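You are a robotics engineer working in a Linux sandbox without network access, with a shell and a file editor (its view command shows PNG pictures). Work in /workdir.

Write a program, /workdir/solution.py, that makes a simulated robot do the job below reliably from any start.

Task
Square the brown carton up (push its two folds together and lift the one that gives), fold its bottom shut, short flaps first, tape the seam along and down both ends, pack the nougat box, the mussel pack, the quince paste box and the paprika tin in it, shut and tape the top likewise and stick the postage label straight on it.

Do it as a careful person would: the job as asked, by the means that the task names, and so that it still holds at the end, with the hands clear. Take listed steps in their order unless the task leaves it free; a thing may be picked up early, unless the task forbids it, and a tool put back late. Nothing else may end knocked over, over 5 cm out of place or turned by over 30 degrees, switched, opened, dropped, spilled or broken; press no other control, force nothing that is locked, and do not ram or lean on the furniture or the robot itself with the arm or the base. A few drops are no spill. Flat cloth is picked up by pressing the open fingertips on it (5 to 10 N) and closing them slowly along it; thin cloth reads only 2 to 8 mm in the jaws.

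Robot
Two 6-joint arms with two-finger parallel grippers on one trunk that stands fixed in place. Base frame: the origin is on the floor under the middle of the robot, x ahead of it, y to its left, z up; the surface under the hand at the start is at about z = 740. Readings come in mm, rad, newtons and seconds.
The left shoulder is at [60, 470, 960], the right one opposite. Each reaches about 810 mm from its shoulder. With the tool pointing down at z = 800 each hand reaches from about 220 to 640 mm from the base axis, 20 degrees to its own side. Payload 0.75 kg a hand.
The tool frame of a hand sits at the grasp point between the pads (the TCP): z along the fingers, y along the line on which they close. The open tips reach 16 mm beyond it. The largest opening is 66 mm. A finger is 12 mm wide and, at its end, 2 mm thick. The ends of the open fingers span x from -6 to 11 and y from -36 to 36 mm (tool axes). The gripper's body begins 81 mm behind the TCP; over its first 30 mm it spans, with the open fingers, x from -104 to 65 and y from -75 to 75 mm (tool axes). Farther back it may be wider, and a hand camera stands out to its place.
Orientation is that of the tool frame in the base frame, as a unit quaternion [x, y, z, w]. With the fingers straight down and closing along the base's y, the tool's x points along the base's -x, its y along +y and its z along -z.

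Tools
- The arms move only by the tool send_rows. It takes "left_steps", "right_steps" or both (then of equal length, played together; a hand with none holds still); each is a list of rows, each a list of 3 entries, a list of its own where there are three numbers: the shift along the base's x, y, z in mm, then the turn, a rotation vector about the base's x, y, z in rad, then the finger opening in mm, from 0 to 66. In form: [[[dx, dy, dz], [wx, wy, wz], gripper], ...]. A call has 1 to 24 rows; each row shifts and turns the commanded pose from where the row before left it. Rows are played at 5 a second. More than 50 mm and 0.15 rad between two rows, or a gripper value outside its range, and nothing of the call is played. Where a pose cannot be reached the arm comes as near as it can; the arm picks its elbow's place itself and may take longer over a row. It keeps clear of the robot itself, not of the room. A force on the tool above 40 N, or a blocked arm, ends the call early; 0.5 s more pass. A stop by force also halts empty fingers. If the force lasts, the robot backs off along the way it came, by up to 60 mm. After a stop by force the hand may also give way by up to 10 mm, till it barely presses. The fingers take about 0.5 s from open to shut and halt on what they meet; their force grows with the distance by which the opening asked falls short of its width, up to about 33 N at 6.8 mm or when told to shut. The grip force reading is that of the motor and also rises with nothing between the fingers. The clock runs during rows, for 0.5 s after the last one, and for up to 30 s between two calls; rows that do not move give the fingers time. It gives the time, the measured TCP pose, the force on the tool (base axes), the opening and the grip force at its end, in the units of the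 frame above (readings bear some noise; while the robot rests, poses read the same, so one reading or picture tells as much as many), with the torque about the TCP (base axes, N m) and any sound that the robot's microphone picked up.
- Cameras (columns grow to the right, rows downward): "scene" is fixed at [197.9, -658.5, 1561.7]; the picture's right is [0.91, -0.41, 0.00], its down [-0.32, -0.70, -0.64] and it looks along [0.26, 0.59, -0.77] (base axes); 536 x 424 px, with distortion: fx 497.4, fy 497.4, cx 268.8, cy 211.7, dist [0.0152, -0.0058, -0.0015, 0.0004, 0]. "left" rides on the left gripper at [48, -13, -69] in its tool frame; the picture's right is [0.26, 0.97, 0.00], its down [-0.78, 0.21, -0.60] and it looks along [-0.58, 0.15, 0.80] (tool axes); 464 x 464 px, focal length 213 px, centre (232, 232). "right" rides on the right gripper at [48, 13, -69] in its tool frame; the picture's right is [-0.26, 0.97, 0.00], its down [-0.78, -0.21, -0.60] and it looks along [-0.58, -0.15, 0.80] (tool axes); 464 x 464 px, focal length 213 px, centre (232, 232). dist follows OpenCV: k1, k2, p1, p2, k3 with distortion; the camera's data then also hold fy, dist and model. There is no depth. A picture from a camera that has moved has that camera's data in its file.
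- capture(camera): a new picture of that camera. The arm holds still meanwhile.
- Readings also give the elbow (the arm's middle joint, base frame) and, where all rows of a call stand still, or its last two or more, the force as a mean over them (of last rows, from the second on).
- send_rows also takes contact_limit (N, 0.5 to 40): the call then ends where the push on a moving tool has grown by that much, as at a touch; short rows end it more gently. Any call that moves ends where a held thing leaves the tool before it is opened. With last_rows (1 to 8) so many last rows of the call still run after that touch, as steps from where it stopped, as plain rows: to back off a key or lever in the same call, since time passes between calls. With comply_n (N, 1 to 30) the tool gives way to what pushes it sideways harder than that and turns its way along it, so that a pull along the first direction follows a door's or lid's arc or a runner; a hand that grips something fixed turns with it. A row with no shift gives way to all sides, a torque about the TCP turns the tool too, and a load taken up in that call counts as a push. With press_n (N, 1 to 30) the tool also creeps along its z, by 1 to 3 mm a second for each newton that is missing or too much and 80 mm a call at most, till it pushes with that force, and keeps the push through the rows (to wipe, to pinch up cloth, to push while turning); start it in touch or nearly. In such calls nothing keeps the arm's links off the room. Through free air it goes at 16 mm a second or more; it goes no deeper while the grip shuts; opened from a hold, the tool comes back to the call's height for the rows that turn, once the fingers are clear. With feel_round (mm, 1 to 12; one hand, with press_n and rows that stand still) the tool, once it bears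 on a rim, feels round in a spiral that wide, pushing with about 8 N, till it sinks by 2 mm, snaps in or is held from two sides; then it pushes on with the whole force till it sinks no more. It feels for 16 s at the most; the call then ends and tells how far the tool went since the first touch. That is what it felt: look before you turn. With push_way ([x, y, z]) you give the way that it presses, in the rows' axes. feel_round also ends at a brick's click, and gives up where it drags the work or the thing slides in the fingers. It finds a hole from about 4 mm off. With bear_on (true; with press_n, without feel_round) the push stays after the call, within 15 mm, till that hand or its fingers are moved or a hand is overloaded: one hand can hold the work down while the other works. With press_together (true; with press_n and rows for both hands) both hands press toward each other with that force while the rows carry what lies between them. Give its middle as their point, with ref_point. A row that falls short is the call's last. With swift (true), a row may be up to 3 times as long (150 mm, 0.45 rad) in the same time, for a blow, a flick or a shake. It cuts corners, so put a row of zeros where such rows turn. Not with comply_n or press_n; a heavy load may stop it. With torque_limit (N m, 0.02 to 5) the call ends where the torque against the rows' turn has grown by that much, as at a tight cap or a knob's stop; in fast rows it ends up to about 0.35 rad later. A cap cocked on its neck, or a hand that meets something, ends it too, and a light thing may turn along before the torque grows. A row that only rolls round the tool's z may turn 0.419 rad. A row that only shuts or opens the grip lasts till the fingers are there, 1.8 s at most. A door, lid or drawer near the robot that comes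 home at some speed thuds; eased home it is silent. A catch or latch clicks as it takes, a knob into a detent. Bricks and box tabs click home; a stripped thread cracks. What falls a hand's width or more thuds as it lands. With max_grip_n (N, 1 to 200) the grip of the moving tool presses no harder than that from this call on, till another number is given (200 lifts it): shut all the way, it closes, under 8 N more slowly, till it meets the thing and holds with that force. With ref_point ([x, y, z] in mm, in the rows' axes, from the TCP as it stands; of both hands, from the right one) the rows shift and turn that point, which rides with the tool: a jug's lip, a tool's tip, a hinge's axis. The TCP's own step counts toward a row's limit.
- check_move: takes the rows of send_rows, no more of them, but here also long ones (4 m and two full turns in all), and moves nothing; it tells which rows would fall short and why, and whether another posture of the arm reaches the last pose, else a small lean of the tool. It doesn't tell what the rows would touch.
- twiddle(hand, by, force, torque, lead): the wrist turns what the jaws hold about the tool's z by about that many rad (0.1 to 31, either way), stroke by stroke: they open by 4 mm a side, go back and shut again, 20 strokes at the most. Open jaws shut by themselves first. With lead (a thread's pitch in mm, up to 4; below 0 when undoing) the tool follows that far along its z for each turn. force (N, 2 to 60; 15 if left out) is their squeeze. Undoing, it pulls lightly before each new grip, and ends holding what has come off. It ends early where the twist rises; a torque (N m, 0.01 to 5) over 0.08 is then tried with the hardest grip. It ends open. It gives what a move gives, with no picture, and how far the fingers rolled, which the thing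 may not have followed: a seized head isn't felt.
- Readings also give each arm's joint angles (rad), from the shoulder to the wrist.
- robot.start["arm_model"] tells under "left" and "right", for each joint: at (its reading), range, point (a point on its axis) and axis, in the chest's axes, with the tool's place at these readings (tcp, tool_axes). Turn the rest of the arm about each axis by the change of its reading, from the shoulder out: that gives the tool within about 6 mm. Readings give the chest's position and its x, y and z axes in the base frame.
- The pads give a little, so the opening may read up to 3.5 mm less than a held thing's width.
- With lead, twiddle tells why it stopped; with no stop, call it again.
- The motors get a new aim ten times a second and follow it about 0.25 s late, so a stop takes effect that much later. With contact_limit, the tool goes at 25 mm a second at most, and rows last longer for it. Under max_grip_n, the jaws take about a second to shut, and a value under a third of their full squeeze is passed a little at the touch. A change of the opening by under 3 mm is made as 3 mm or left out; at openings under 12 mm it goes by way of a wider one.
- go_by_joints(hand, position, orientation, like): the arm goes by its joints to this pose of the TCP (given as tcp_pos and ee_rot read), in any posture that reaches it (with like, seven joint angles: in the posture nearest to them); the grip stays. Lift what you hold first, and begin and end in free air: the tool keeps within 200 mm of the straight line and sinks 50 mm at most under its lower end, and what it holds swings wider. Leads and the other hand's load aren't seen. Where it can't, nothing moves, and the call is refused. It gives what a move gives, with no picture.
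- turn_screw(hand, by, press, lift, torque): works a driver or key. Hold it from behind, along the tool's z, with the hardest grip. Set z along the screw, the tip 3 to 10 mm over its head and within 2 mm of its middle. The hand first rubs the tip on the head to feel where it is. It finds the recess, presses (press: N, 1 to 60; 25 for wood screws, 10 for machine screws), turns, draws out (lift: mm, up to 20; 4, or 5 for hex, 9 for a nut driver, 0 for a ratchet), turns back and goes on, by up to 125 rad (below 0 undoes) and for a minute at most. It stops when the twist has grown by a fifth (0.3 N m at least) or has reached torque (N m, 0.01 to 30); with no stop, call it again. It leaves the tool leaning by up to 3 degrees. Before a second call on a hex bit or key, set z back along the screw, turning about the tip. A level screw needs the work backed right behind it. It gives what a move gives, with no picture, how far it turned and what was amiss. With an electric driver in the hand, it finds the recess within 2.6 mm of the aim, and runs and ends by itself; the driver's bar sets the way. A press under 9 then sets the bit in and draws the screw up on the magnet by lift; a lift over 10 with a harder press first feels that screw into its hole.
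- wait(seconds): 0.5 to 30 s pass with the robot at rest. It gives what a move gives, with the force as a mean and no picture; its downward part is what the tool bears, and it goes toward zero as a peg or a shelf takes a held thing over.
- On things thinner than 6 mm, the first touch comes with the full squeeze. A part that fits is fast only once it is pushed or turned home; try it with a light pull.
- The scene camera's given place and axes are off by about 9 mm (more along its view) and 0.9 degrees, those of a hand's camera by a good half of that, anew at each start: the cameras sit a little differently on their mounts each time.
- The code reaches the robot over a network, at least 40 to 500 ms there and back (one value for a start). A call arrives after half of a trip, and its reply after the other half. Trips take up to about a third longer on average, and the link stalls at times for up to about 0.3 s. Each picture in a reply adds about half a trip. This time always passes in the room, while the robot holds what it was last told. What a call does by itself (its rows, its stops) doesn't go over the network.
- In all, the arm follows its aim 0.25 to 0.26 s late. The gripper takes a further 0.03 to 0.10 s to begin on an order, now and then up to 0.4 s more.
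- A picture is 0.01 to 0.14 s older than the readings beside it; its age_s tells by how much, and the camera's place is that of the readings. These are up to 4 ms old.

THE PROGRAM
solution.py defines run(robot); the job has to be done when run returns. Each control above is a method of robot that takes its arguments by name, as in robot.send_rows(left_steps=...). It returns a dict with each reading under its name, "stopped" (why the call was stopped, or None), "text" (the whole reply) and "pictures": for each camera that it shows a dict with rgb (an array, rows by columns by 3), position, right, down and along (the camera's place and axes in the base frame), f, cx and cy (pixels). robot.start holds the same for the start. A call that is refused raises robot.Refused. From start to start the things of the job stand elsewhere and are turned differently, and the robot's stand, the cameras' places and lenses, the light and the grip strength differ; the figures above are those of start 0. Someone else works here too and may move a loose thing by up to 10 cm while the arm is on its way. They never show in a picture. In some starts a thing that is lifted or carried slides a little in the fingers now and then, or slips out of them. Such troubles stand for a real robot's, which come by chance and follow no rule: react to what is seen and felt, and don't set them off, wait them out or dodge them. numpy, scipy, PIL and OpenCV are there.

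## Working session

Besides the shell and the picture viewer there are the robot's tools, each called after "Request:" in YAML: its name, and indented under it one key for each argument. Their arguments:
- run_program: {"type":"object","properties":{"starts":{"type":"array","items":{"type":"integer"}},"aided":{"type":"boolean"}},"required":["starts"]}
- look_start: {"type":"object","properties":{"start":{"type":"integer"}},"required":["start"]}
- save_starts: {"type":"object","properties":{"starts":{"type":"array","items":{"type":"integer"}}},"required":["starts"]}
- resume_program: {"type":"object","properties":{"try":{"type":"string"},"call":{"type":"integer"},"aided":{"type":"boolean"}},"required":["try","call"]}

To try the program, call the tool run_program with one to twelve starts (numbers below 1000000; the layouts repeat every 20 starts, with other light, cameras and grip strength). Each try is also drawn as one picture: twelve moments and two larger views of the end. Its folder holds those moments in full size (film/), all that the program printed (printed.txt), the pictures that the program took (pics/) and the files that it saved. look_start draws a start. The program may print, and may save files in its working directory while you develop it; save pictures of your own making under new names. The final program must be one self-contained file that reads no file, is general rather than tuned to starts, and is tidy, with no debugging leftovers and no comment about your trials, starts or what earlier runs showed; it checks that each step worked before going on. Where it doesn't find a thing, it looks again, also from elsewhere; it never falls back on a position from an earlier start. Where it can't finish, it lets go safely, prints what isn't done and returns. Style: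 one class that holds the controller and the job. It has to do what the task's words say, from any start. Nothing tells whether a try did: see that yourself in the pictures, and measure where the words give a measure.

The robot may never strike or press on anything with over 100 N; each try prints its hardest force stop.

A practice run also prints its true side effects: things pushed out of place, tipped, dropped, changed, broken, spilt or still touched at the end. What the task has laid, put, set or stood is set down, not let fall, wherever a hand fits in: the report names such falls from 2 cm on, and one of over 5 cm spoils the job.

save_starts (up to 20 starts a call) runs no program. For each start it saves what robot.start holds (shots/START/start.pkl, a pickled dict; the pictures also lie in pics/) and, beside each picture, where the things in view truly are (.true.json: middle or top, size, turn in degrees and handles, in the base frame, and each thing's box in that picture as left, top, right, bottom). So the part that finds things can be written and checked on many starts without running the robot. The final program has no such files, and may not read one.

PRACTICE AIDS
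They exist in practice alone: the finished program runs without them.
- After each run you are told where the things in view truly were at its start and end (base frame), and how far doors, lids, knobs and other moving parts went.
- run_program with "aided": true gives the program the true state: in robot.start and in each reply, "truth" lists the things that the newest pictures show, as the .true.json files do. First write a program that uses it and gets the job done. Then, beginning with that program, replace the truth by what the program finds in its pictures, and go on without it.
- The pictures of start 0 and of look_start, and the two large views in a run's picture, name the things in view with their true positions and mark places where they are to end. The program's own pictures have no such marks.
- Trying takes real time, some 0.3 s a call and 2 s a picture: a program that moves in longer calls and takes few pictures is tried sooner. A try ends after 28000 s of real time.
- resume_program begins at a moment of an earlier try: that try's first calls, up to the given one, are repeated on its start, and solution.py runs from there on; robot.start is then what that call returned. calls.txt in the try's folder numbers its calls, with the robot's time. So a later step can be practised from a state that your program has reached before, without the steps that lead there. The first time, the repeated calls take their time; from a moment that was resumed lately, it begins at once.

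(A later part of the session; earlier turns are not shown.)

```bash
cd /workdir; cat src/30_eyes.py src/40_places.py
```

```text
    # ------------------------------------------------------------------ looking

    def view(self, camera, picture):
        """A picture with its camera's data, and with the parts that show the robot's arms marked."""
        focal, centre = vec(picture["f"], picture.get("fy", picture["f"])), vec(picture["cx"], picture["cy"])
        pos, rot = vec(*picture["position"]), np.column_stack([picture[axis] for axis in ("right", "down", "along")])
        view = Record(camera=camera, rgb=picture["rgb"], focal=focal, centre=centre, mount=(pos, rot))
        inside = np.ones(view.rgb.shape[:2], np.float32)
        if "dist" in picture:
            lens = np.array([[focal[0], 0, centre[0]], [0, focal[1], centre[1]], [0, 0, 1]]), vec(*picture["dist"])
            view.rgb, inside = cv2.undistort(view.rgb, *lens), cv2.erode(cv2.undistort(inside, *lens), np.ones((7, 7)))
        if camera in SIDE:
            tool_pos, tool_rot = self.read_pose(camera)
            view.mount, view.joints = ((pos - tool_pos) @ tool_rot, tool_rot.T @ rot), self.reading(camera)
        view.pos, view.rot = true_camera(view, self.errors[camera])
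        balls = []
        for hand in SIDE:
            centres, radii, _ = self.balls(hand, self.joints(hand), self.gap(hand))
            upper_arm = np.linspace(shoulder(hand), links(hand, self.joints(hand))[0], 8)
            balls += [np.column_stack([centres, 1.05 * radii + 3]), np.insert(upper_arm, 3, 55, axis=1)]
        balls = np.vstack(balls)
        view.clear = open_sight(view, balls[:, :3], balls[:, 3]) * (inside > 0.99)
        return self.develop(view) if self.white else view

    def develop(self, view):
        view.pos, view.rot = true_camera(view, self.errors[view.camera])
        view.tone = tones(view.rgb) - self.white[view.camera]
        view.edges = edge_fields(view)
        return view

    def snapshot(self, camera):
        return self.view(camera, self.call("capture", camera=camera)["pictures"][camera])

    def camera_poses(self, hand, eye, rot):
        """The tool poses that put a hand's camera at places."""
        rot = rot @ self.mount[hand][1].T
        return eye - rot @ self.mount[hand][0], rot

    def peek(self, hand, target, azimuth, elevation=55.0, distance=300.0):
        """Takes a picture of target from about that side of it and that far off."""
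        aside, higher, roll = grid([-40, -20, 0, 20, 40], [-12, 0, 12, 24], np.arange(0, 360, 30))
        ways = tilted(np.maximum(90 - elevation - higher, 5), azimuth + aside + 180)
        rot = frame(ways, x=np.cross(ways, Z)) @ spin(Z, roll) @ spin(-X, 16)
        pos, rot = self.camera_poses(hand, target - distance * ways, rot)
        stroke = self.choose(hand, pos[:, None], rot[:, None], np.abs(aside) / 30 + np.abs(higher) / 15, 40, 15)
        self.begin(stroke, busy=tuple(h for h in SIDE if self.push[h].any()))
        return self.snapshot(hand)

    def look(self, target, attempt=0, hands=SIDE, distance=300.0):
        """Pictures of a place from the hands that are free and can get there, and from the scene camera."""
        views = []
        for hand in hands:
            if hand not in self.held and not self.push[hand].any():
                azimuth = 180 + SIDE[hand] * (55, 100, 20)[attempt % 3]
                try:
                    views.append(self.peek(hand, target, azimuth, (55, 62, 70)[attempt % 3], distance))
                except RuntimeError:
                    continue
        return views + [self.snapshot("scene")]

    def survey(self):
        """Looks all over the table, and learns from the pictures how the joints and the cameras are off."""
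        self.world["unknown table"] = box((600, 0, TABLE + 40), (2000, 2400, 170))
        self.world["unknown back"] = box((800, 0, TABLE + 110), (400, 2400, 330))
        for hand in SIDE:
            self.mount[hand] = self.view(hand, self.robot.start["pictures"][hand]).mount
            self.by_joints(hand, self.joints(hand))
        self.rest("right")
        views = []
        for hand in SIDE:
            for *eye, x, y, roll in SURVEY[hand]:
                rot = frame(vec(x, y, TABLE) - eye, y=-X) @ spin(Z, roll)
                self.travel(hand, inverse(hand, *self.camera_poses(hand, vec(*eye), rot)))
                views.append(self.snapshot(hand))
            self.rest(hand)
        views.append(self.snapshot("scene"))
        self.errors = calibrate(views, matches(views))
        self.offset = {hand: self.errors[hand][:6] for hand in SIDE}
        self.white = {camera: colour_cast([v for v in views if v.camera == camera]) for camera in CAMERAS}
        del self.world["unknown table"], self.world["unknown back"]
        self.map_table([self.develop(view) for view in views])

    def map_table(self, views):
        """Finds everything on the table."""
        def find(shape, low, high, z, yaws, tries=4):
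            return search(shape, views, low, high, self.table + z, np.arange(*yaws), tries)

        shapes = {name: solid(*GOODS[name]) for name in GOODS}
        fits = {name: find(shape, (180, -250), (720, 500), TRAY, (0, 180, 15)) for name, shape in shapes.items()}
        heights = [refine(shapes[name], fit.place, views, True, 1).place[2] - TRAY for name, fit in fits.items()]
        shapes["label"], shapes["gun"] = label_shape(), gun_shape()
        fits["label"] = find(shapes["label"], (180, -250), (720, 500), TRAY + FEEDER[2], (0, 360, 12))
        heights += [refine(shapes["label"], fits["label"].place, views, True, 1).place[2] - TRAY - FEEDER[2]] * 2
        fits["gun"] = find(shapes["gun"], (250, -850), (680, -250), TRAY + 29, (0, 360, 10))
        self.table = np.median(heights)
        self.world["table"] = box((600, 0, self.table - 50), (2000, 2400, 100))
        for name, fit in fits.items():
            fit = refine(shapes[name], fit.place + (self.table - TABLE) * vec(0, 0, 1, 0), views, first=1)
            self.note(name, shapes[name], fit)
        middle = np.mean([self.things[name].place[:2] for name in (*GOODS, "label")], 0)
        for name, size, near in (("board of goods", (235, 330, TRAY), middle),
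                                 ("board of gun", (330, 160, TRAY), self.things["gun"].place[:2])):
            place = find(tray_shape(size), near - 60, near + 60, 0, (0, 180, 6), 8).place
            self.world[name] = box(place[:3] + TRAY / 2 * Z, size, spin(Z, place[3]))
        basin = find(tray_shape((220, 300, 70), "yellow"), (600, -600), (950, 500), 0, (-30, 30, 6))
        if basin.edge > 0.25:
            for name, size in (("basin", (225, 305, 75)), ("basin cloth", (170, 200, 120))):
                self.world[name] = box(basin.place[:3] + size[2] / 2 * Z, size, spin(Z, basin.place[3]))
        leaflet = find(leaflet_shape(), (480, -600), (850, 300), 0, (-30, 30, 5))
        if leaflet.edge > 0.3:
            self.world["leaflet"] = leaflet_box(leaflet.place)
        self.table_edge = find(table_edge_shape(), (100, -200), (400, -199), 0, (0, 1)).place[0]
        self.place_flat(find(flat_shape(), (250, -550), (680, 150), 0, (0, 360, 6)))

    def note(self, name, shape, fit):
        """Records where a thing is."""
        self.things[name] = Record(shape=shape, place=fit.place, sure=fit.edge > 0.42 and fit.colour > 0.2)
        pos, rot = fit.place[:3], spin(Z, fit.place[3])
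        if name == "gun":
            self.world.update(gun_boxes(pos, rot))
        elif name == "label":
            self.world["feeder"] = box(pos + rot @ vec(26, 0, -FEEDER[2] / 2), FEEDER, rot)
            self.world["label"] = box(pos, (*LABEL, 1), rot)
        else:
            self.world[name] = box(pos + shape.boxes[0].centre, 2 * shape.boxes[0].half, rot)

    def spot(self, name, views):
        """Finds a thing again in some views, where it was or not far off; gives how far it has moved, or None."""
        thing = self.things[name]
        fit = refine(thing.shape, thing.place, views)
        if fit.edge < 0.5 or fit.colour < 0.2:
            near = thing.place[:2]
            other = search(thing.shape, views, near - 130, near + 130, thing.place[2], np.arange(0, 360, 12))
            fit = max(fit, other, key=lambda fit: fit.score)
        if fit.edge < 0.42 or fit.colour < 0.2:
            return None
        self.note(name, thing.shape, fit)
        return norm(fit.place[:2] - thing.place[:2]) + abs(wrap(fit.place[3] - thing.place[3], 180))

    def find_again(self, name):
        """Looks for a thing from one side after another until it is found."""
        views = []
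        for attempt in range(3):
            views += self.look(self.things[name].place[:3], attempt)
            if self.spot(name, views) is not None:
                return
        raise RuntimeError(f"the {name} is not to be found")

    def imagine(self, carton):
        self.world.update(carton_boxes(carton))

    def believe(self, carton):
        self.carton = carton
        self.imagine(carton)

    def place_flat(self, fit):
        self.believe(Record(pos=fit.place[:3] + BOARD * Z, rot=spin(Z, fit.place[3]), angle=0.0, flaps=np.zeros((2, 4))))

    def see_flat(self):
        """Finds the carton while it lies flat; tells whether it does."""
        near, views = self.carton.pos[:2], []
        for attempt in range(2):
            views += self.look(vec(*near, self.table), attempt, distance=340)
            yaws = heading(self.carton.rot[:, 0]) + np.arange(-48, 49, 6)
            fit = search(flat_shape(), views, near - 130, near + 130, self.table, yaws)
            if fit.edge > 0.45 and fit.colour > 0.5:
                self.place_flat(fit)
                return True
        return False

    def see_carton(self, *guesses, hands=SIDE, **freedom):
        """Finds the carton, which should be much like one of the guesses, and most likely the first."""
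        guesses = [set_on(guess, self.table) for guess in guesses or [self.carton]]
        self.believe(guesses[0])
        views = []
        for attempt, (reach, swing) in enumerate(((24, 12), (64, 28), (128, 44))):
            views += self.look(self.carton.pos + 30 * Z, attempt, hands, 320)
            carton = self.match_carton(guesses, views, reach=reach, swing=swing, **freedom)
            if carton.score > 0.3:
                self.believe(carton)
                return carton
        raise RuntimeError("the carton is not to be found")

    @staticmethod
    def match_carton(guesses, views, **freedom):
        return max((fit_carton(guess, views, **freedom) for guess in guesses), key=lambda fit: fit.score)
    # ------------------------------------------------------------------ finding room for the carton

    def room_for(self, points, overhang=0.0):
        """How far sets of points stay from the other things and from the table's edge."""
        room = np.where(points[..., 2] < self.table + 15, points[..., 0] - self.table_edge + overhang, 100)
        for name, b in self.world.items():
            if not name.startswith(("carton", "table")):
                room = np.minimum(room, box_distance(b, points))
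        return room.min(-1)

    def strain(self, plan, carton):
        """How hard it would be to carry out a plan with the carton there."""
        room = self.room_for(carton_points(carton), 45 * (carton.angle == 0))
        self.imagine(carton)
        try:
            return sum(stroke.strain for stroke in plan(carton)) + 0.2 * max(25 - room, 0) if room > 2 else np.inf
        except RuntimeError:
            return np.inf
        finally:
            self.imagine(self.carton)

    def best_place(self, plan, usual, spread):
        """The carton at the place (x, y, yaw) about the usual one that suits a plan best, and the strain there."""
        points = carton_points(put_at(self.carton, 0, 0, 0), 40)
        best, least, spread = vec(*usual), np.inf, vec(*spread)
        for _ in range(8):
            places = best + self.rng.normal(size=(600, 3)) * spread * np.linspace(0, 1, 600)[:, None] ** 0.25
            room = self.room_for(placed(points, np.insert(places, 2, 0, axis=1)), 45 * (self.carton.angle == 0))
            for place in places[room > 5][:24 if np.isinf(least) else 12]:
                strain = self.strain(plan, put_at(self.carton, *place))
                if strain < least:
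                    best, least = place, strain
            spread = spread * (1.2 if np.isinf(least) else 0.55)
            if spread[1] < 12:
                break
        if np.isinf(least):
            raise RuntimeError("there is no room to work on the carton")
        return put_at(self.carton, *best), least

    def bring(self, plan, move, usual, spread=(35, 60, 10)):
        """Moves the carton until it stands well for a plan."""
        target, least = self.best_place(plan, usual, spread)
        for attempt in range(7):
            if self.strain(plan, self.carton) < least + 2.5 + attempt:
                return
            self.attempt(move, put_at(self.carton, *target.pos[:2], heading(target.rot[:, 0])))

    def reach_toward(self, plan, target):
        """Plans to move the carton to a target, or else part of the way; gives where to, and the strokes."""
        for part in (1, 0.6, 0.35):
            there = on_the_way(self.carton, target, part)
            try:
                return there, plan(self.carton, there)
            except RuntimeError:
                continue
        raise RuntimeError("the carton cannot be moved there")

    def plan_drag(self, flat, target):
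        strokes = []
        for hand, along in (("left", -110), ("right", 70)):
            rot, tilt, _, _ = tool_options([5, 20, 35, 50, 60], np.arange(0, 360, 20))
            path = [on_the_way(flat, target, part) for part in (0, 0, 0.5, 1, 1)]
            pos = [touching(k.pos + along * k.rot[:, 0] + (BOARD + z) * Z, Z, rot)
                   for k, z in zip(path, (40, -5, -5, -5, 60))]
            strokes.append(self.choose(hand, np.stack(pos, 1), rot[:, None], tilt / 20, opening=0,
                                       touch=("table", "carton")))
        return strokes

    def drag(self, target):
        """Slides the flat carton over the table under two fingertips."""
        there, strokes = self.reach_toward(self.plan_drag, target)
        self.begin(*strokes)
        self.settle(*SIDE)
        self.trace(strokes, [1, 2, 3], 10)
        self.trace(strokes, [4])
        self.believe(there)
        self.see_anyhow()

    def plan_carry(self, carton, target):
        end, poses, costs = upper_end(carton), [], []
        side, skew, roll = grid([-40, -20, 0, 20, 40], [-45, -30, -15, 0, 15, 30, 45], [0, 180])
        for index in (FRONT, BACK):
            path = []
            for part, lift, back in ((0, 0, 40), (0, 0, 0), (0, 6, 0), (0.33, 6, 0), (0.67, 6, 0), (1, 6, 0), (1, 0, 0),
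                                     (1, 0, 45)):
                f = flap(on_the_way(carton, target, part), end, index)
                rot = astride(f, skew, roll)
                pos = f.hinge + f.way * (FLAP - 12) + f.out * BOARD / 2 + np.outer(side, f.along)
                path.append((pos + lift * Z - back * rot[..., 2], rot))
            poses.append([np.stack(column, 1) for column in zip(*path)])
            costs.append(np.abs(skew) / 30 + np.abs(side) / 30)
        pos, rot = map(np.concatenate, zip(*poses))
        return self.choose("right", pos, rot, np.concatenate(costs), opening=36, ignore=("carton",))

    def carry(self, target):
        """Moves the open carton by one of its long flaps."""
        there, stroke = self.reach_toward(self.plan_carry, target)
        self.begin(stroke)
        self.settle("right")
        self.trace([stroke], [1], 15)
        self.set_grip("right", 0, max_grip_n=200)
        self.trace([stroke], range(2, 7), 15)
        self.believe(there)
        self.set_grip("right", 36)
        self.trace([stroke], [7])
        self.see_carton(loose=[upper_end(there)])

    def plan_shove(self, carton, target):
        strokes = []
        for hand, tilts, turns, gap in (("left", [35, 45, 55, 65], [-15, 0, 15, 30], 0), ("right", [35, 45, 55], [0], OPEN)):
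            outward = -SIDE[hand] * lid(carton)[2]
            rot, tilt, _, _ = tool_options(tilts, heading(-outward) + vec(*turns))
            path = []
            for part, off, lift in ((0, 30, 60), (0, 12, 0), (0, -3, 0), (0.5, -3, 0), (1, -3, 0), (1, 20, 0), (1, 35, 60)):
                there = on_the_way(carton, target, part)
                swing = there.rot @ carton.rot.T
                rots, normal = swing @ rot if gap else rot, swing @ outward
                path.append((touching(there.pos + (HALF_WIDE + off) * normal + (10 + lift) * Z, normal, rots, gap), rots))
            pos, rot = (np.stack(column, 1) for column in zip(*path))
            strokes.append(self.choose(hand, pos, rot, np.abs(tilt - 50) / 10, opening=gap, ignore=("carton",)))
        return strokes

    def shove(self, target):
        """Slides the shut carton over the table between both hands."""
        there, strokes = self.reach_toward(self.plan_shove, target)
        left = lid(self.carton)[2]
        self.begin(*strokes)
        self.trace(strokes, [1])
        self.settle(*SIDE)
        self.trace(strokes, [2], 5)
        self.press({hand: 12 * SIDE[hand] * left for hand in SIDE})
        self.trace(strokes, [3, 4], 8, pushes={hand: 12 * SIDE[hand] * lid(there)[2] for hand in SIDE})
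        self.believe(there)
        self.press({hand: np.zeros(3) for hand in SIDE})
        self.trace(strokes, [5, 6])
        self.see_carton()
```

```bash
cd /workdir; cat src/50_square.py
```

```text
    # ------------------------------------------------------------------ squaring the carton up

    def plan_open(self, flat):
        """Both hands bear on the folds; the right one pushes and lifts its fold, and the left one follows."""
        along = flat.rot[:, 0]
        start = flat.pos * [1, 1, 0] + self.table * Z - along * (LENGTH + WIDTH) / 2

        def corner(hand, ahead, height, tilt):
            inward = -SIDE[hand] * along
            rot = frame(tilted(tilt, heading(inward)), x=-inward)
            return start + ahead * along + height * Z - rot @ (TIP - 6 * X), rot

        def fold(angle, push, slide, drop=0):
            way = vec(LENGTH + WIDTH * np.cos(np.radians(angle)), WIDTH * np.sin(np.radians(angle)))
            return way - push * unit(way) + (slide - 12, 4 - drop)

        left = [(-14, 45, 27)] + [(-14, 5, 27)] * 4
        right = [(365, 45, 30), (365, 9, 30), (329, 9, 30), (*fold(9, 20, 0), 30), (*fold(14, 28, 0), 30)]
        for angle, push, slide, drop, left_tilt, right_tilt in (
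                (28, 18, 0, 0, 27, 28), (42, 10, 10, 0, 32, 25), (55, 6, 30, 2, 38, 22), (70, 4, 50, 8, 44, 20),
                (85, 2, 60, 12, 49, 20), (100, 0, 60, 12, 53, 20), (85, 0, 60, 12, 52, 20), (70, 0, 60, 12, 52, 20),
                (52, 0, 60, 8, 52, 20)):
            left.append((slide - 12, 15 * np.sin(np.radians(left_tilt)) + 3 * (angle > 30), left_tilt))
            right.append((*fold(angle, push, slide, drop), right_tilt))
        left.append((15, 100, 40))
        right.append((*fold(45, -25, 60, -60), 20))
        return [self.choose(hand, *(np.array([column]) for column in zip(*(corner(hand, *mark) for mark in marks))),
                            want=15, least=0, touch=("table",), ignore=("carton", "board"))
                for hand, marks in (("left", left), ("right", right))]

    def opened(self, flat, angle=50.0):
        """The carton as it should lie once it is opened."""
        ahead = 48 - WIDTH / 2 * (1 - np.cos(np.radians(angle)))
        return set_on(changed(flat, pos=flat.pos + ahead * flat.rot[:, 0], angle=angle), self.table)

    def open_up(self, lift):
        flat, strokes = self.carton, self.plan_open(self.carton)
        self.begin(*strokes)
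        self.settle(*SIDE)
        self.glide({s.hand: [(s.pos[1] + 10 * Z, s.rot[1]), (s.pos[1] - 7 * Z, s.rot[1])] for s in strokes}, 7)
        for stroke, above in zip(strokes, (-1.0, lift)):
            stroke.pos[:, 2] += self.pose(stroke.hand)[0][2] + above - stroke.pos[1, 2]
        self.trace(strokes, [1])
        self.settle("right", tolerance=0.8)
        self.trace(strokes, [2, 3, 4], 5)
        self.trace(strokes, [5], 7)
        if norm(self.pose("right")[0] - self.goal("right")[0]) > 20:
            self.trace(strokes, [3, 2, 1, 0], 10)
            raise RuntimeError("the carton did not open")
        self.trace(strokes, range(6, 11), 7)
        self.call("wait", seconds=3)
        self.trace(strokes, range(11, 14), 7)
        self.believe(self.opened(flat))
        self.trace(strokes, [14])
        self.see_carton(shear=30)

    def plan_stand(self, lying, target):
        """The right hand lifts the upper flap of the near end until the carton stands on its far end."""
        along = lying.rot[:, 0]
        far = flap(target, TOP, FRONT)
        pivot = far.hinge + FLAP * far.way
        side, skew, bend, roll = grid([-60, -30, 0, 30], np.arange(-75, 76, 15), [0, 10, 20, 30], [0, 180])
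        start = turned(target, spin(along, 90), pivot)

        def pinch(carton, bend):
            f = flap(carton, BOTTOM, BACK, 0)
            rot = spin(f.along, bend)
            return (f.hinge + rot @ (f.way * (FLAP - 10) + f.out * BOARD / 2) + np.outer(side, f.along),
                    rot @ astride(f, skew, roll))

        pos, rot = pinch(lying, 0 * bend)[0], pinch(lying, bend)[1]
        path = [(pos - 45 * rot[..., 2], rot), (pos, rot), pinch(lying, bend)]
        for angle in (15, 30, 45, 60, 75, 90):
            carton = turned(target, spin(along, 90 - angle), pivot)
            carton.pos = carton.pos + (lying.pos - start.pos) * max(1 - angle / 60, 0) + 10 * Z * (angle < 60)
            path.append(pinch(carton, bend * max(1 - angle / 45, 0)))
        path.append((path[-1][0] - 45 * path[-1][1][..., 2], path[-1][1]))
        pos, rot = (np.stack(column, 1) for column in zip(*path))
        cost = bend / 12 + np.abs(skew) / 50 + np.abs(side + 15) / 50
        return [self.choose("right", pos, rot, cost, opening=44, ignore=("carton",))]

    def stood(self, lying):
        carton = set_on(turned(lying, spin(lying.rot[:, 0], -90)), self.table)
        return changed(carton, pos=carton.pos + X * (np.clip(carton.pos[0], self.table_edge + 120, 420) - carton.pos[0]))

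    def stand_up(self):
        target = self.stood(self.carton)
        stroke, = self.plan_stand(self.carton, target)
        self.begin(stroke)
        self.settle("right")
        self.trace([stroke], [1], 15)
        self.trace([stroke], [2], 5, grips={"right": 14})
        self.set_grip("right", 0, max_grip_n=200)
        self.trace([stroke], range(3, 9), 15)
        self.believe(target)
        self.set_grip("right", 36)
        self.trace([stroke], [9])
        self.see_carton(shear=30)

    def plan_bend(self, carton):
        """The right hand holds the back wall by its flap while the left one pushes the folds well past square."""
        angles = [carton.angle] * 2 + list(np.linspace(carton.angle, 150, 7)[1:]) + [115, 90, 72, 72]
        side, skew, roll = grid([-40, -20, 0, 20], [-30, -15, 0, 15, 30, 45], [0, 180])
        tilt, aside, left_roll = grid([40, 50, 60], [-30, -15, 0, 15, 30], [0, 180])
        right, left = [], []
        for j, angle in enumerate(angles):
            there, off = changed(carton, angle=angle), 45 * (j in (0, len(angles) - 1))
            f = flap(there, BOTTOM, BACK, 0)
            rot = astride(f, skew, roll)
            right.append((f.hinge + f.way * (FLAP - 16) + f.out * BOARD / 2 + np.outer(side, f.along)
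                          - off * rot[..., 2], rot))
            f = flap(there, BOTTOM, LEFT, 0)
            rot = frame(tilted(tilt, heading(carton.rot[:, 0] - f.out) + aside), x=-Z) @ spin(Z, left_roll)
            point = f.hinge + 35 * f.way + 36 * f.along + f.out * (BOARD + 10 * (j < 2 or j > 9)) + off * (Z + 0.4 * f.out)
            left.append((touching(point, f.out, rot), rot))
        left, right = ([np.stack(column, 1) for column in zip(*path)] for path in (left, right))
        right = self.choose("right", *right, np.abs(skew - 10) / 30 + np.abs(side + 20) / 40, opening=36, ignore=("carton",))
        left = self.choose("left", *left, np.abs(tilt - 50) / 15 + np.abs(aside) / 30, opening=0, ignore=("carton",))
        if (self.clearance("left", left.q, 0, ignore=tuple(self.world), other=right.q[len(angles) // 2]) < 0).any():
            raise RuntimeError("the hands would meet")
        return [right, left]

    def bend_square(self):
        strokes = self.plan_bend(self.carton)
        self.begin(*strokes)
        self.settle(*SIDE)
        self.trace(strokes, [1], 15)
        self.set_grip("right", 0, max_grip_n=200)
        self.trace(strokes, range(2, 8), 8)
        self.call("wait", seconds=5)
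        self.trace(strokes, range(8, 11), 10)
        self.believe(changed(self.carton, angle=76.0))
        self.set_grip("right", 36)
        self.trace(strokes, [11])
        self.see_carton(shear=20, loose=[BOTTOM])

    def square_up(self):
        def whole_plan(flat):
            lying = self.opened(flat)
            return self.plan_open(flat) + self.plan_stand(lying, self.stood(lying))

        for attempt in range(12):
            if self.carton.angle < 20 and self.carton.rot[2, 2] > 0.9:
                self.bring(whole_plan, self.drag, (410, -170, -100), (45, 70, 15))
                self.attempt(self.open_up, (2.0, 0.5, 3.5)[attempt % 3])
            elif self.carton.rot[2, 1] > -0.9:
                self.attempt(self.stand_up)
            elif self.carton.angle < 68:
                self.bring(self.plan_bend, self.carry, (*self.carton.pos[:2], heading(self.carton.rot[:, 0])))
                self.attempt(self.bend_square)
            else:
                return
        raise RuntimeError("the carton does not stand square")
```

```bash
cd /workdir; cat src/60_shut.py
```

```text
    # ------------------------------------------------------------------ shutting and taping an end

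    def plan_crease(self, carton, index):
        """One finger sweeps a short flap in; then both pinch it against its wall, so that it stays down."""
        end = upper_end(carton)
        upright, start = flap(carton, end, index, 0), min(carton.flaps[end, index], 50)
        axis = np.cross(upright.way, -upright.out)
        side, skew, late_skew, roll = grid([-15, 0, 15], [-20, 0, 20], [-30, -15, 0, 15, 30], [0, 180])
        path, gaps = [], []

        def add(point, tilt, gap, skew, flank=0):
            rot, normal = spin(axis, tilt) @ astride(upright, skew, roll), spin(axis, tilt) @ upright.out
            across = gap / 2 + 0.37 * flank + 2 * (flank > 0)
            path.append((point + np.outer(side, upright.along) + across * normal - (TIP[2] - flank) * rot[..., 2], rot))
            gaps.append(gap)

        for more, least, above, outside in ((0, -90, 45, 6), (0, -90, 10, 6), (10, 12, -8, 0), (20, 30, -8, 0),
                                            (22, 48, -6, 0), (24, 60, -4, 0)):
            f = flap(carton, end, index, max(start + more, least))
            add(f.hinge + BOARD * f.out + FLAP * f.way + above * Z + outside * upright.out, 42, OPEN, skew, 22)
        for angle, tilt, part, spare in ((75, 28, 0, 30), (90, 10, 0.3, 30), (105, -8, 0.7, 30), (122, -20, 1, 12),
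                                         (137, -25, 1, 3), (152 if end == BOTTOM else 148, -25, 1, 0)):
            f = flap(carton, end, index, angle)
            point = f.hinge + BOARD * f.out + (50 if angle < 100 else 46) * f.way
            gap = ((upright.hinge - point) @ upright.out + BOARD + spare) / np.cos(np.radians(tilt))
            add(point - 3 * Z * (angle < 110), tilt, min(OPEN, gap), skew + part * (late_skew - skew))
        for above, tilt in ((-5, -15), (25, -8), (85, -8)):
            add(upright.hinge - 40 * upright.out + above * Z, tilt, OPEN, late_skew)
        pos, rot = (np.stack(column, 1) for column in zip(*path))
        stroke = self.choose("right", pos, rot, (np.abs(skew) + np.abs(late_skew)) / 20 + np.abs(side) / 30, 14, -5,
                             opening=55, ignore=(f"carton flap {end}{index}",), touch=("carton wall",))
        return changed(stroke, gaps=gaps, opening=OPEN)

    def crease(self, index):
        stroke, end = self.plan_crease(self.carton, index), upper_end(self.carton)
        self.begin(stroke)
        self.trace([stroke], [1])
        self.settle("right")
        self.trace([stroke], range(2, 9), 8)
        for j in (9, 10, 11):
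            self.trace([stroke], [j], 8, grips={"right": stroke.gaps[j]})
        self.call("wait", seconds=4)
        self.trace([stroke], [12], 10, grips={"right": OPEN})
        self.trace([stroke], [13, 14])
        before = self.carton
        self.see_carton(changed(folded(before, end, {index: 88}), angle=88.0), loose=[end], shear=9 * (before.angle < 85))

    def plan_fold(self, carton):
        """Both hands lay the long flaps down together; the left one then goes on to hold them at the seam."""
        end, (top, ahead, left), strokes = upper_end(carton), lid(carton), []
        for hand, tilts, turns, best in (("left", [45, 52, 60, 68], [0, 15, 30], 60), ("right", [35, 45, 55], [-30, -15, 0], 45)):
            index, inward = long_sides(carton)[hand], heading(SIDE[hand] * left)
            rot, tilt, azimuth, _ = tool_options(tilts, inward + vec(*turns))
            start = min(carton.flaps[end, index], 60)
            pos = [on_flap(flap(carton, end, index, angle), 1, rot) - 4 * Z * (angle == 90)
                   for angle in np.r_[start - 20, start - 20, np.linspace(start, 90, 10)]]
            pos[0] = pos[0] - 50 * rot[..., 2] + 20 * Z
            if hand == "left":
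                pos.append(pos[-1] + 15 * Z)
                pos += [touching(top - 50 * ahead + aside * left + above * Z, Z, rot)
                        for aside, above in ((-18, 15), (-18, 0), (-18, 17), (52, 17), (52, 0), (80, 60))]
            else:
                pos.append(pos[-1] + 90 * Z - 40 * left)
            strokes.append(self.choose(hand, np.stack(pos, 1), rot[:, None], np.abs(tilt - best) / 10 + np.abs(azimuth - inward) / 40,
                                       12, 0, opening=0, ignore=(f"carton flap {end}",), touch=("carton wall",)))
        return strokes

    def fold_and_hold(self):
        """Shuts the long flaps and leaves the left hand bearing on them; gives that hand's stroke."""
        end, (left, right) = upper_end(self.carton), self.plan_fold(self.carton)
        self.begin(right, left)
        self.settle(*SIDE)
        self.trace([left, right], [1], 20)
        self.trace([left, right], range(2, 12), 10)
        self.trace([left], [12, 13, 14], 12)
        self.press({"left": -15 * Z})
        self.believe(changed(folded(self.carton, end, dict.fromkeys(range(4), 90)), angle=90.0))
        self.trace([right], [12])
        carton = self.see_carton(loose=[end], hands=["right"])
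        if carton.flaps[end, [FRONT, BACK]].min() < 72:
            raise RuntimeError("the long flaps did not shut")
        self.believe(folded(carton, end, dict.fromkeys(range(4), 90)))
        return left

    def plan_gun(self):
        place = self.things["gun"].place
        aside, rot = vec(0, 2, -2, 4, -4, 6, -6), spin(Z, place[3])
        pos = place[:3] + rot @ GUN_GRIP + np.array([(-20, 0, 100), (-20, 0, 40), (0, 0, 0), (0, 0, 20), (0, 0, 120)])
        return self.choose("right", pos[None], (spin(Z, aside) @ rot @ gun_hold())[:, None], np.abs(aside) / 2, least=-20,
                           opening=60, touch=("gun", "board of gun"))

    def take_gun(self):
        stroke = self.approach("gun", self.plan_gun)
        self.trace([stroke], [2], 10)
        self.settle("right")
        self.set_grip("right", 0, 4, max_grip_n=200)
        if not 18 < self.gap("right") < 26:
            raise RuntimeError("the tape gun's handle was missed")
        self.hold("gun", gun_load(), stroke)
        self.point["right"] = (ROLLER - GUN_GRIP) @ gun_hold()
        self.trace([stroke], [4], 15)

    def plan_tape(self, carton):
        marks = [(HALF_LONG + 40, 40, 0), (HALF_LONG + 30, -58, 0), (HALF_LONG + 12, 0, 0), (30, 12, 15), (-10, 12, 28),
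                 (-40, 12, 42), (-70, 12, 50), (-HALF_LONG, 12, 58), (-HALF_LONG - 24, -55, 58), (-HALF_LONG - 12, -55, 46),
                 (-HALF_LONG - 35, -50, 35)]
        pos, rot = (np.array([column]) for column in zip(*(gun_pose(carton, *mark) for mark in marks)))
        load, self.load["right"] = self.load["right"], gun_load()
        try:
            return self.choose("right", pos, rot, least=-5, opening=22, ignore=("carton", "gun"))
        finally:
            self.load["right"] = load

    def roll_to(self, *marks, step=8.0, push=None):
        """Moves the gun's roller through marks along the seam, above the lid and of lean; gives what was heard."""
        self.heard = ""
        self.glide({"right": [gun_pose(self.carton, *mark) for mark in marks]}, step,
                   pushes=None if push is None else {"right": -push * Z})
        return self.heard

    def meet_wall(self, way, height, lean):
        """Brings the roller to an end wall until tape is heard coming off; gives where along the seam that is."""
        for off in range(14, -20, -4):
            if "rip" in self.roll_to((way * (HALF_LONG + off), height, lean)):
                break
        self.roll_to((way * (HALF_LONG + off - 3), height, lean))
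        return way * (HALF_LONG + off - 3)

    def lay_tape(self, holding):
        """Rolls the tape up the far wall, along the seam and down the near wall, and cuts it there."""
        edge, down = HALF_LONG, -56
        self.begin(self.plan_tape(self.carton), busy=("left",))
        self.roll_to((edge + 30, down, 0), step=20)
        self.settle("right")
        wall_at = self.meet_wall(1, down, 0)
        self.roll_to((wall_at, -2, 0), (edge + 14, 6, 0), (edge + 12, 20, 2), (edge, 26, 4), (edge - 10, 22, 5))
        self.roll_to((edge - 10, 8, 5), step=4, push=6)
        self.roll_to((30, 8, 15), step=12)
        self.press({"left": np.zeros(3)}, 2)
        self.trace([holding], [15, 16, 17], 12)
        self.press({"left": -15 * Z}, 2)
        self.roll_to((-10, 8, 28), (-40, 8, 42), (8 - edge, 8, 58), step=12, push=5)
        self.roll_to((4 - edge, 16, 58), push=0)
        self.roll_to((-edge - 14, 18, 58), (-edge - 24, 4, 58), (-edge - 22, -14, 58))
        wall_at = self.meet_wall(-1, -14, 58)
        for deeper in (0, 4, 8):
            self.roll_to((wall_at + deeper, down, 58))
            if "snap" in self.roll_to(*[(wall_at + deeper, down, lean) for lean in (54, 50, 46, 43, 39, 35)]):
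                break
        self.roll_to((-edge - 35, -50, 38))
        self.press({"left": np.zeros(3)}, 2)
        self.trace([holding], [18])
        self.shift("right", vec(-10, 0, 110))

    def taped(self):
        """Whether tape shows along the seam and on both end walls."""
        top, ahead, left = lid(self.carton)
        shares = []
        for way in (1, -1):
            views = [self.peek("right", top + way * HALF_LONG * ahead, heading(way * ahead - 0.7 * left), 40, 200)]
            for points in (top + np.outer(way * np.linspace(5, HALF_LONG - 8, 8), ahead),
                           top + way * HALF_LONG * ahead - np.outer([8, 14, 20, 26], Z)):
                points = points + np.outer([-6, 0, 6], left)[:, None]
                pixels = project(views[0], points)
                known = sample(views[0].clear, pixels) > 0.99
                shares.append((sample(views[0].tone, pixels)[known][:, 2] > 0.5).mean() if known.any() else 1.0)
        return min(shares) > 0.6

    def seal(self):
        holding = self.fold_and_hold()
        for tries_left in (2, 1, 0):
            try:
                self.take_gun()
                break
            except RuntimeError:
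                if not tries_left or not self.push["left"].any():
                    raise
                self.withdraw("right")
        self.lay_tape(holding)
        self.put_back("right")
        self.see_carton(loose=[upper_end(self.carton)])

    def shut(self, end):
        """Folds an end shut, short flaps first, and tapes it."""
        def whole_plan(carton):
            down = folded(changed(carton, angle=90.0), end, {LEFT: 88, RIGHT: 88})
            self.imagine(down)
            strokes = [self.plan_tape(down), *self.plan_fold(down)]
            strokes += [self.plan_crease(folded(down, end, {index: 0}), index) for index in (RIGHT, LEFT)]
            return strokes + (self.plan_turn(folded(down, end, dict.fromkeys(range(4), 90))) if end == BOTTOM else [])

        self.bring(whole_plan, self.carry, (375, -165, -20))
        for _ in range(10):
            flaps = self.carton.flaps[end]
            if flaps[[FRONT, BACK]].min() > 78:
                self.believe(folded(self.carton, end, dict.fromkeys(range(4), 90)))
                if self.taped():
                    return
                self.attempt(self.seal)
            elif flaps[[RIGHT, LEFT]].min() < 78 and flaps[[FRONT, BACK]].max() < 25:
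                self.attempt(self.crease, RIGHT if flaps[RIGHT] < 78 else LEFT)
            else:
                if self.strain(whole_plan, self.carton) == np.inf and flaps[[FRONT, BACK]].max() < 25:
                    self.bring(whole_plan, self.carry, (375, -165, -20))
                self.attempt(self.seal)
        raise RuntimeError("the end is not shut and taped")

    # ------------------------------------------------------------------ turning the carton over

    def plan_turn(self, carton):
        """The hands squeeze the long walls; the right one rolls the carton over about the left one's tip."""
        across = carton.rot[:, 2] * np.sign(carton.rot[1, 2])
        ahead, first = np.cross(across, Z), 0 if carton.rot[2, 1] < -0.7 else 90
        ways = [-1, 1] if first == 0 else [np.sign(np.cross(carton.rot[:, 1], Z) @ across)]
        middle = carton.pos + 8 * carton.rot[:, 1]
        marks = [(middle + 60 * Z, 30, first), (middle, 12, first), (middle, 0, first)]
        for angle in range(first, 181, 15):
            rolled = set_on(turned(carton, spin(across, ways[0] * (angle - first))), self.table + 12)
            height = max((rolled.pos + 8 * rolled.rot[:, 1])[2], self.table + 138 * (angle == 90))
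            marks.append((middle * [1, 1, 0] + height * Z, 0, angle))
        low = marks[-1][0] - 13 * Z
        marks += [(low, 0, 180), (low, 25, 180), (low + 40 * Z, 40, 180)]
        rot, tilt, azimuth, _ = tool_options([35, 45, 55, 65], heading(-across) + vec(-15, 0, 15, 30))
        pos = np.stack([touching(centre + (HALF_WIDE + off) * across, across, rot) for centre, off, _ in marks], 1)
        left = self.choose("left", pos, rot[:, None], np.abs(tilt - 55) / 10 + np.abs(azimuth - heading(-across)) / 30,
                           opening=0, ignore=("carton",))
        early, late, aside, way, roll = grid([15, 25, 35], [25, 35, 45], [-20, 0, 20], ways, [0, 180])
        path = []
        for centre, off, angle in marks:
            tips = spin(across, way * angle) @ ahead
            dip = np.tan(np.radians((early if angle < 90 else late) * abs(np.cos(np.radians(angle)))))
            fingers = across - np.outer(dip, Z) + np.outer(np.tan(np.radians(aside * np.sin(np.radians(angle)))), ahead)
            rot = frame(fingers - tips * (fingers * tips).sum(-1, keepdims=True), y=tips) @ spin(Z, roll)
            path.append((touching(centre - (HALF_WIDE + off) * across, -across, rot, OPEN), rot))
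        pos, rot = (np.stack(column, 1) for column in zip(*path))
        right = self.choose("right", pos, rot, (early + late + np.abs(aside)) / 20, ignore=("carton",))
        return [left, changed(right, axis=across * way[right.index], angle=180 - first)]

    def roll_over(self):
        start, strokes = self.carton, self.plan_turn(self.carton)
        across, last = start.rot[:, 2] * np.sign(start.rot[1, 2]), len(strokes[0].pos) - 1
        self.begin(*strokes)
        self.trace(strokes, [1])
        self.settle(*SIDE)
        self.trace(strokes, [2], 5)
        self.press({hand: 18 * SIDE[hand] * across for hand in SIDE})
        for stroke in strokes:
            stroke.pos += across * ((self.pose(stroke.hand)[0] - self.goal(stroke.hand)[0]) @ across)
        for j in range(3, last - 1):
            self.trace(strokes, [j], 12)
            if sum(SIDE[h] * (self.pose(h)[0] - self.goal(h)[0]) @ across for h in SIDE) > 22:
                self.press({hand: np.zeros(3) for hand in SIDE})
                self.glide({h: [(self.goal(h)[0] - 30 * SIDE[h] * across, self.goal(h)[1])] for h in SIDE})
                raise RuntimeError("the carton slid from the hands")
        self.believe(set_on(turned(start, spin(strokes[1].axis, strokes[1].angle)), self.table))
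        self.press({hand: np.zeros(3) for hand in SIDE})
        self.trace(strokes, [last - 1, last])
        self.see_carton(loose=[TOP])

    def turn_over(self):
        for _ in range(5):
            if self.carton.rot[2, 1] > 0.9:
                return
            if self.strain(self.plan_turn, self.carton) == np.inf:
                self.bring(self.plan_turn, self.shove, (375, -165, -10))
            self.attempt(self.roll_over)
        raise RuntimeError("the carton does not stand on its bottom")
```

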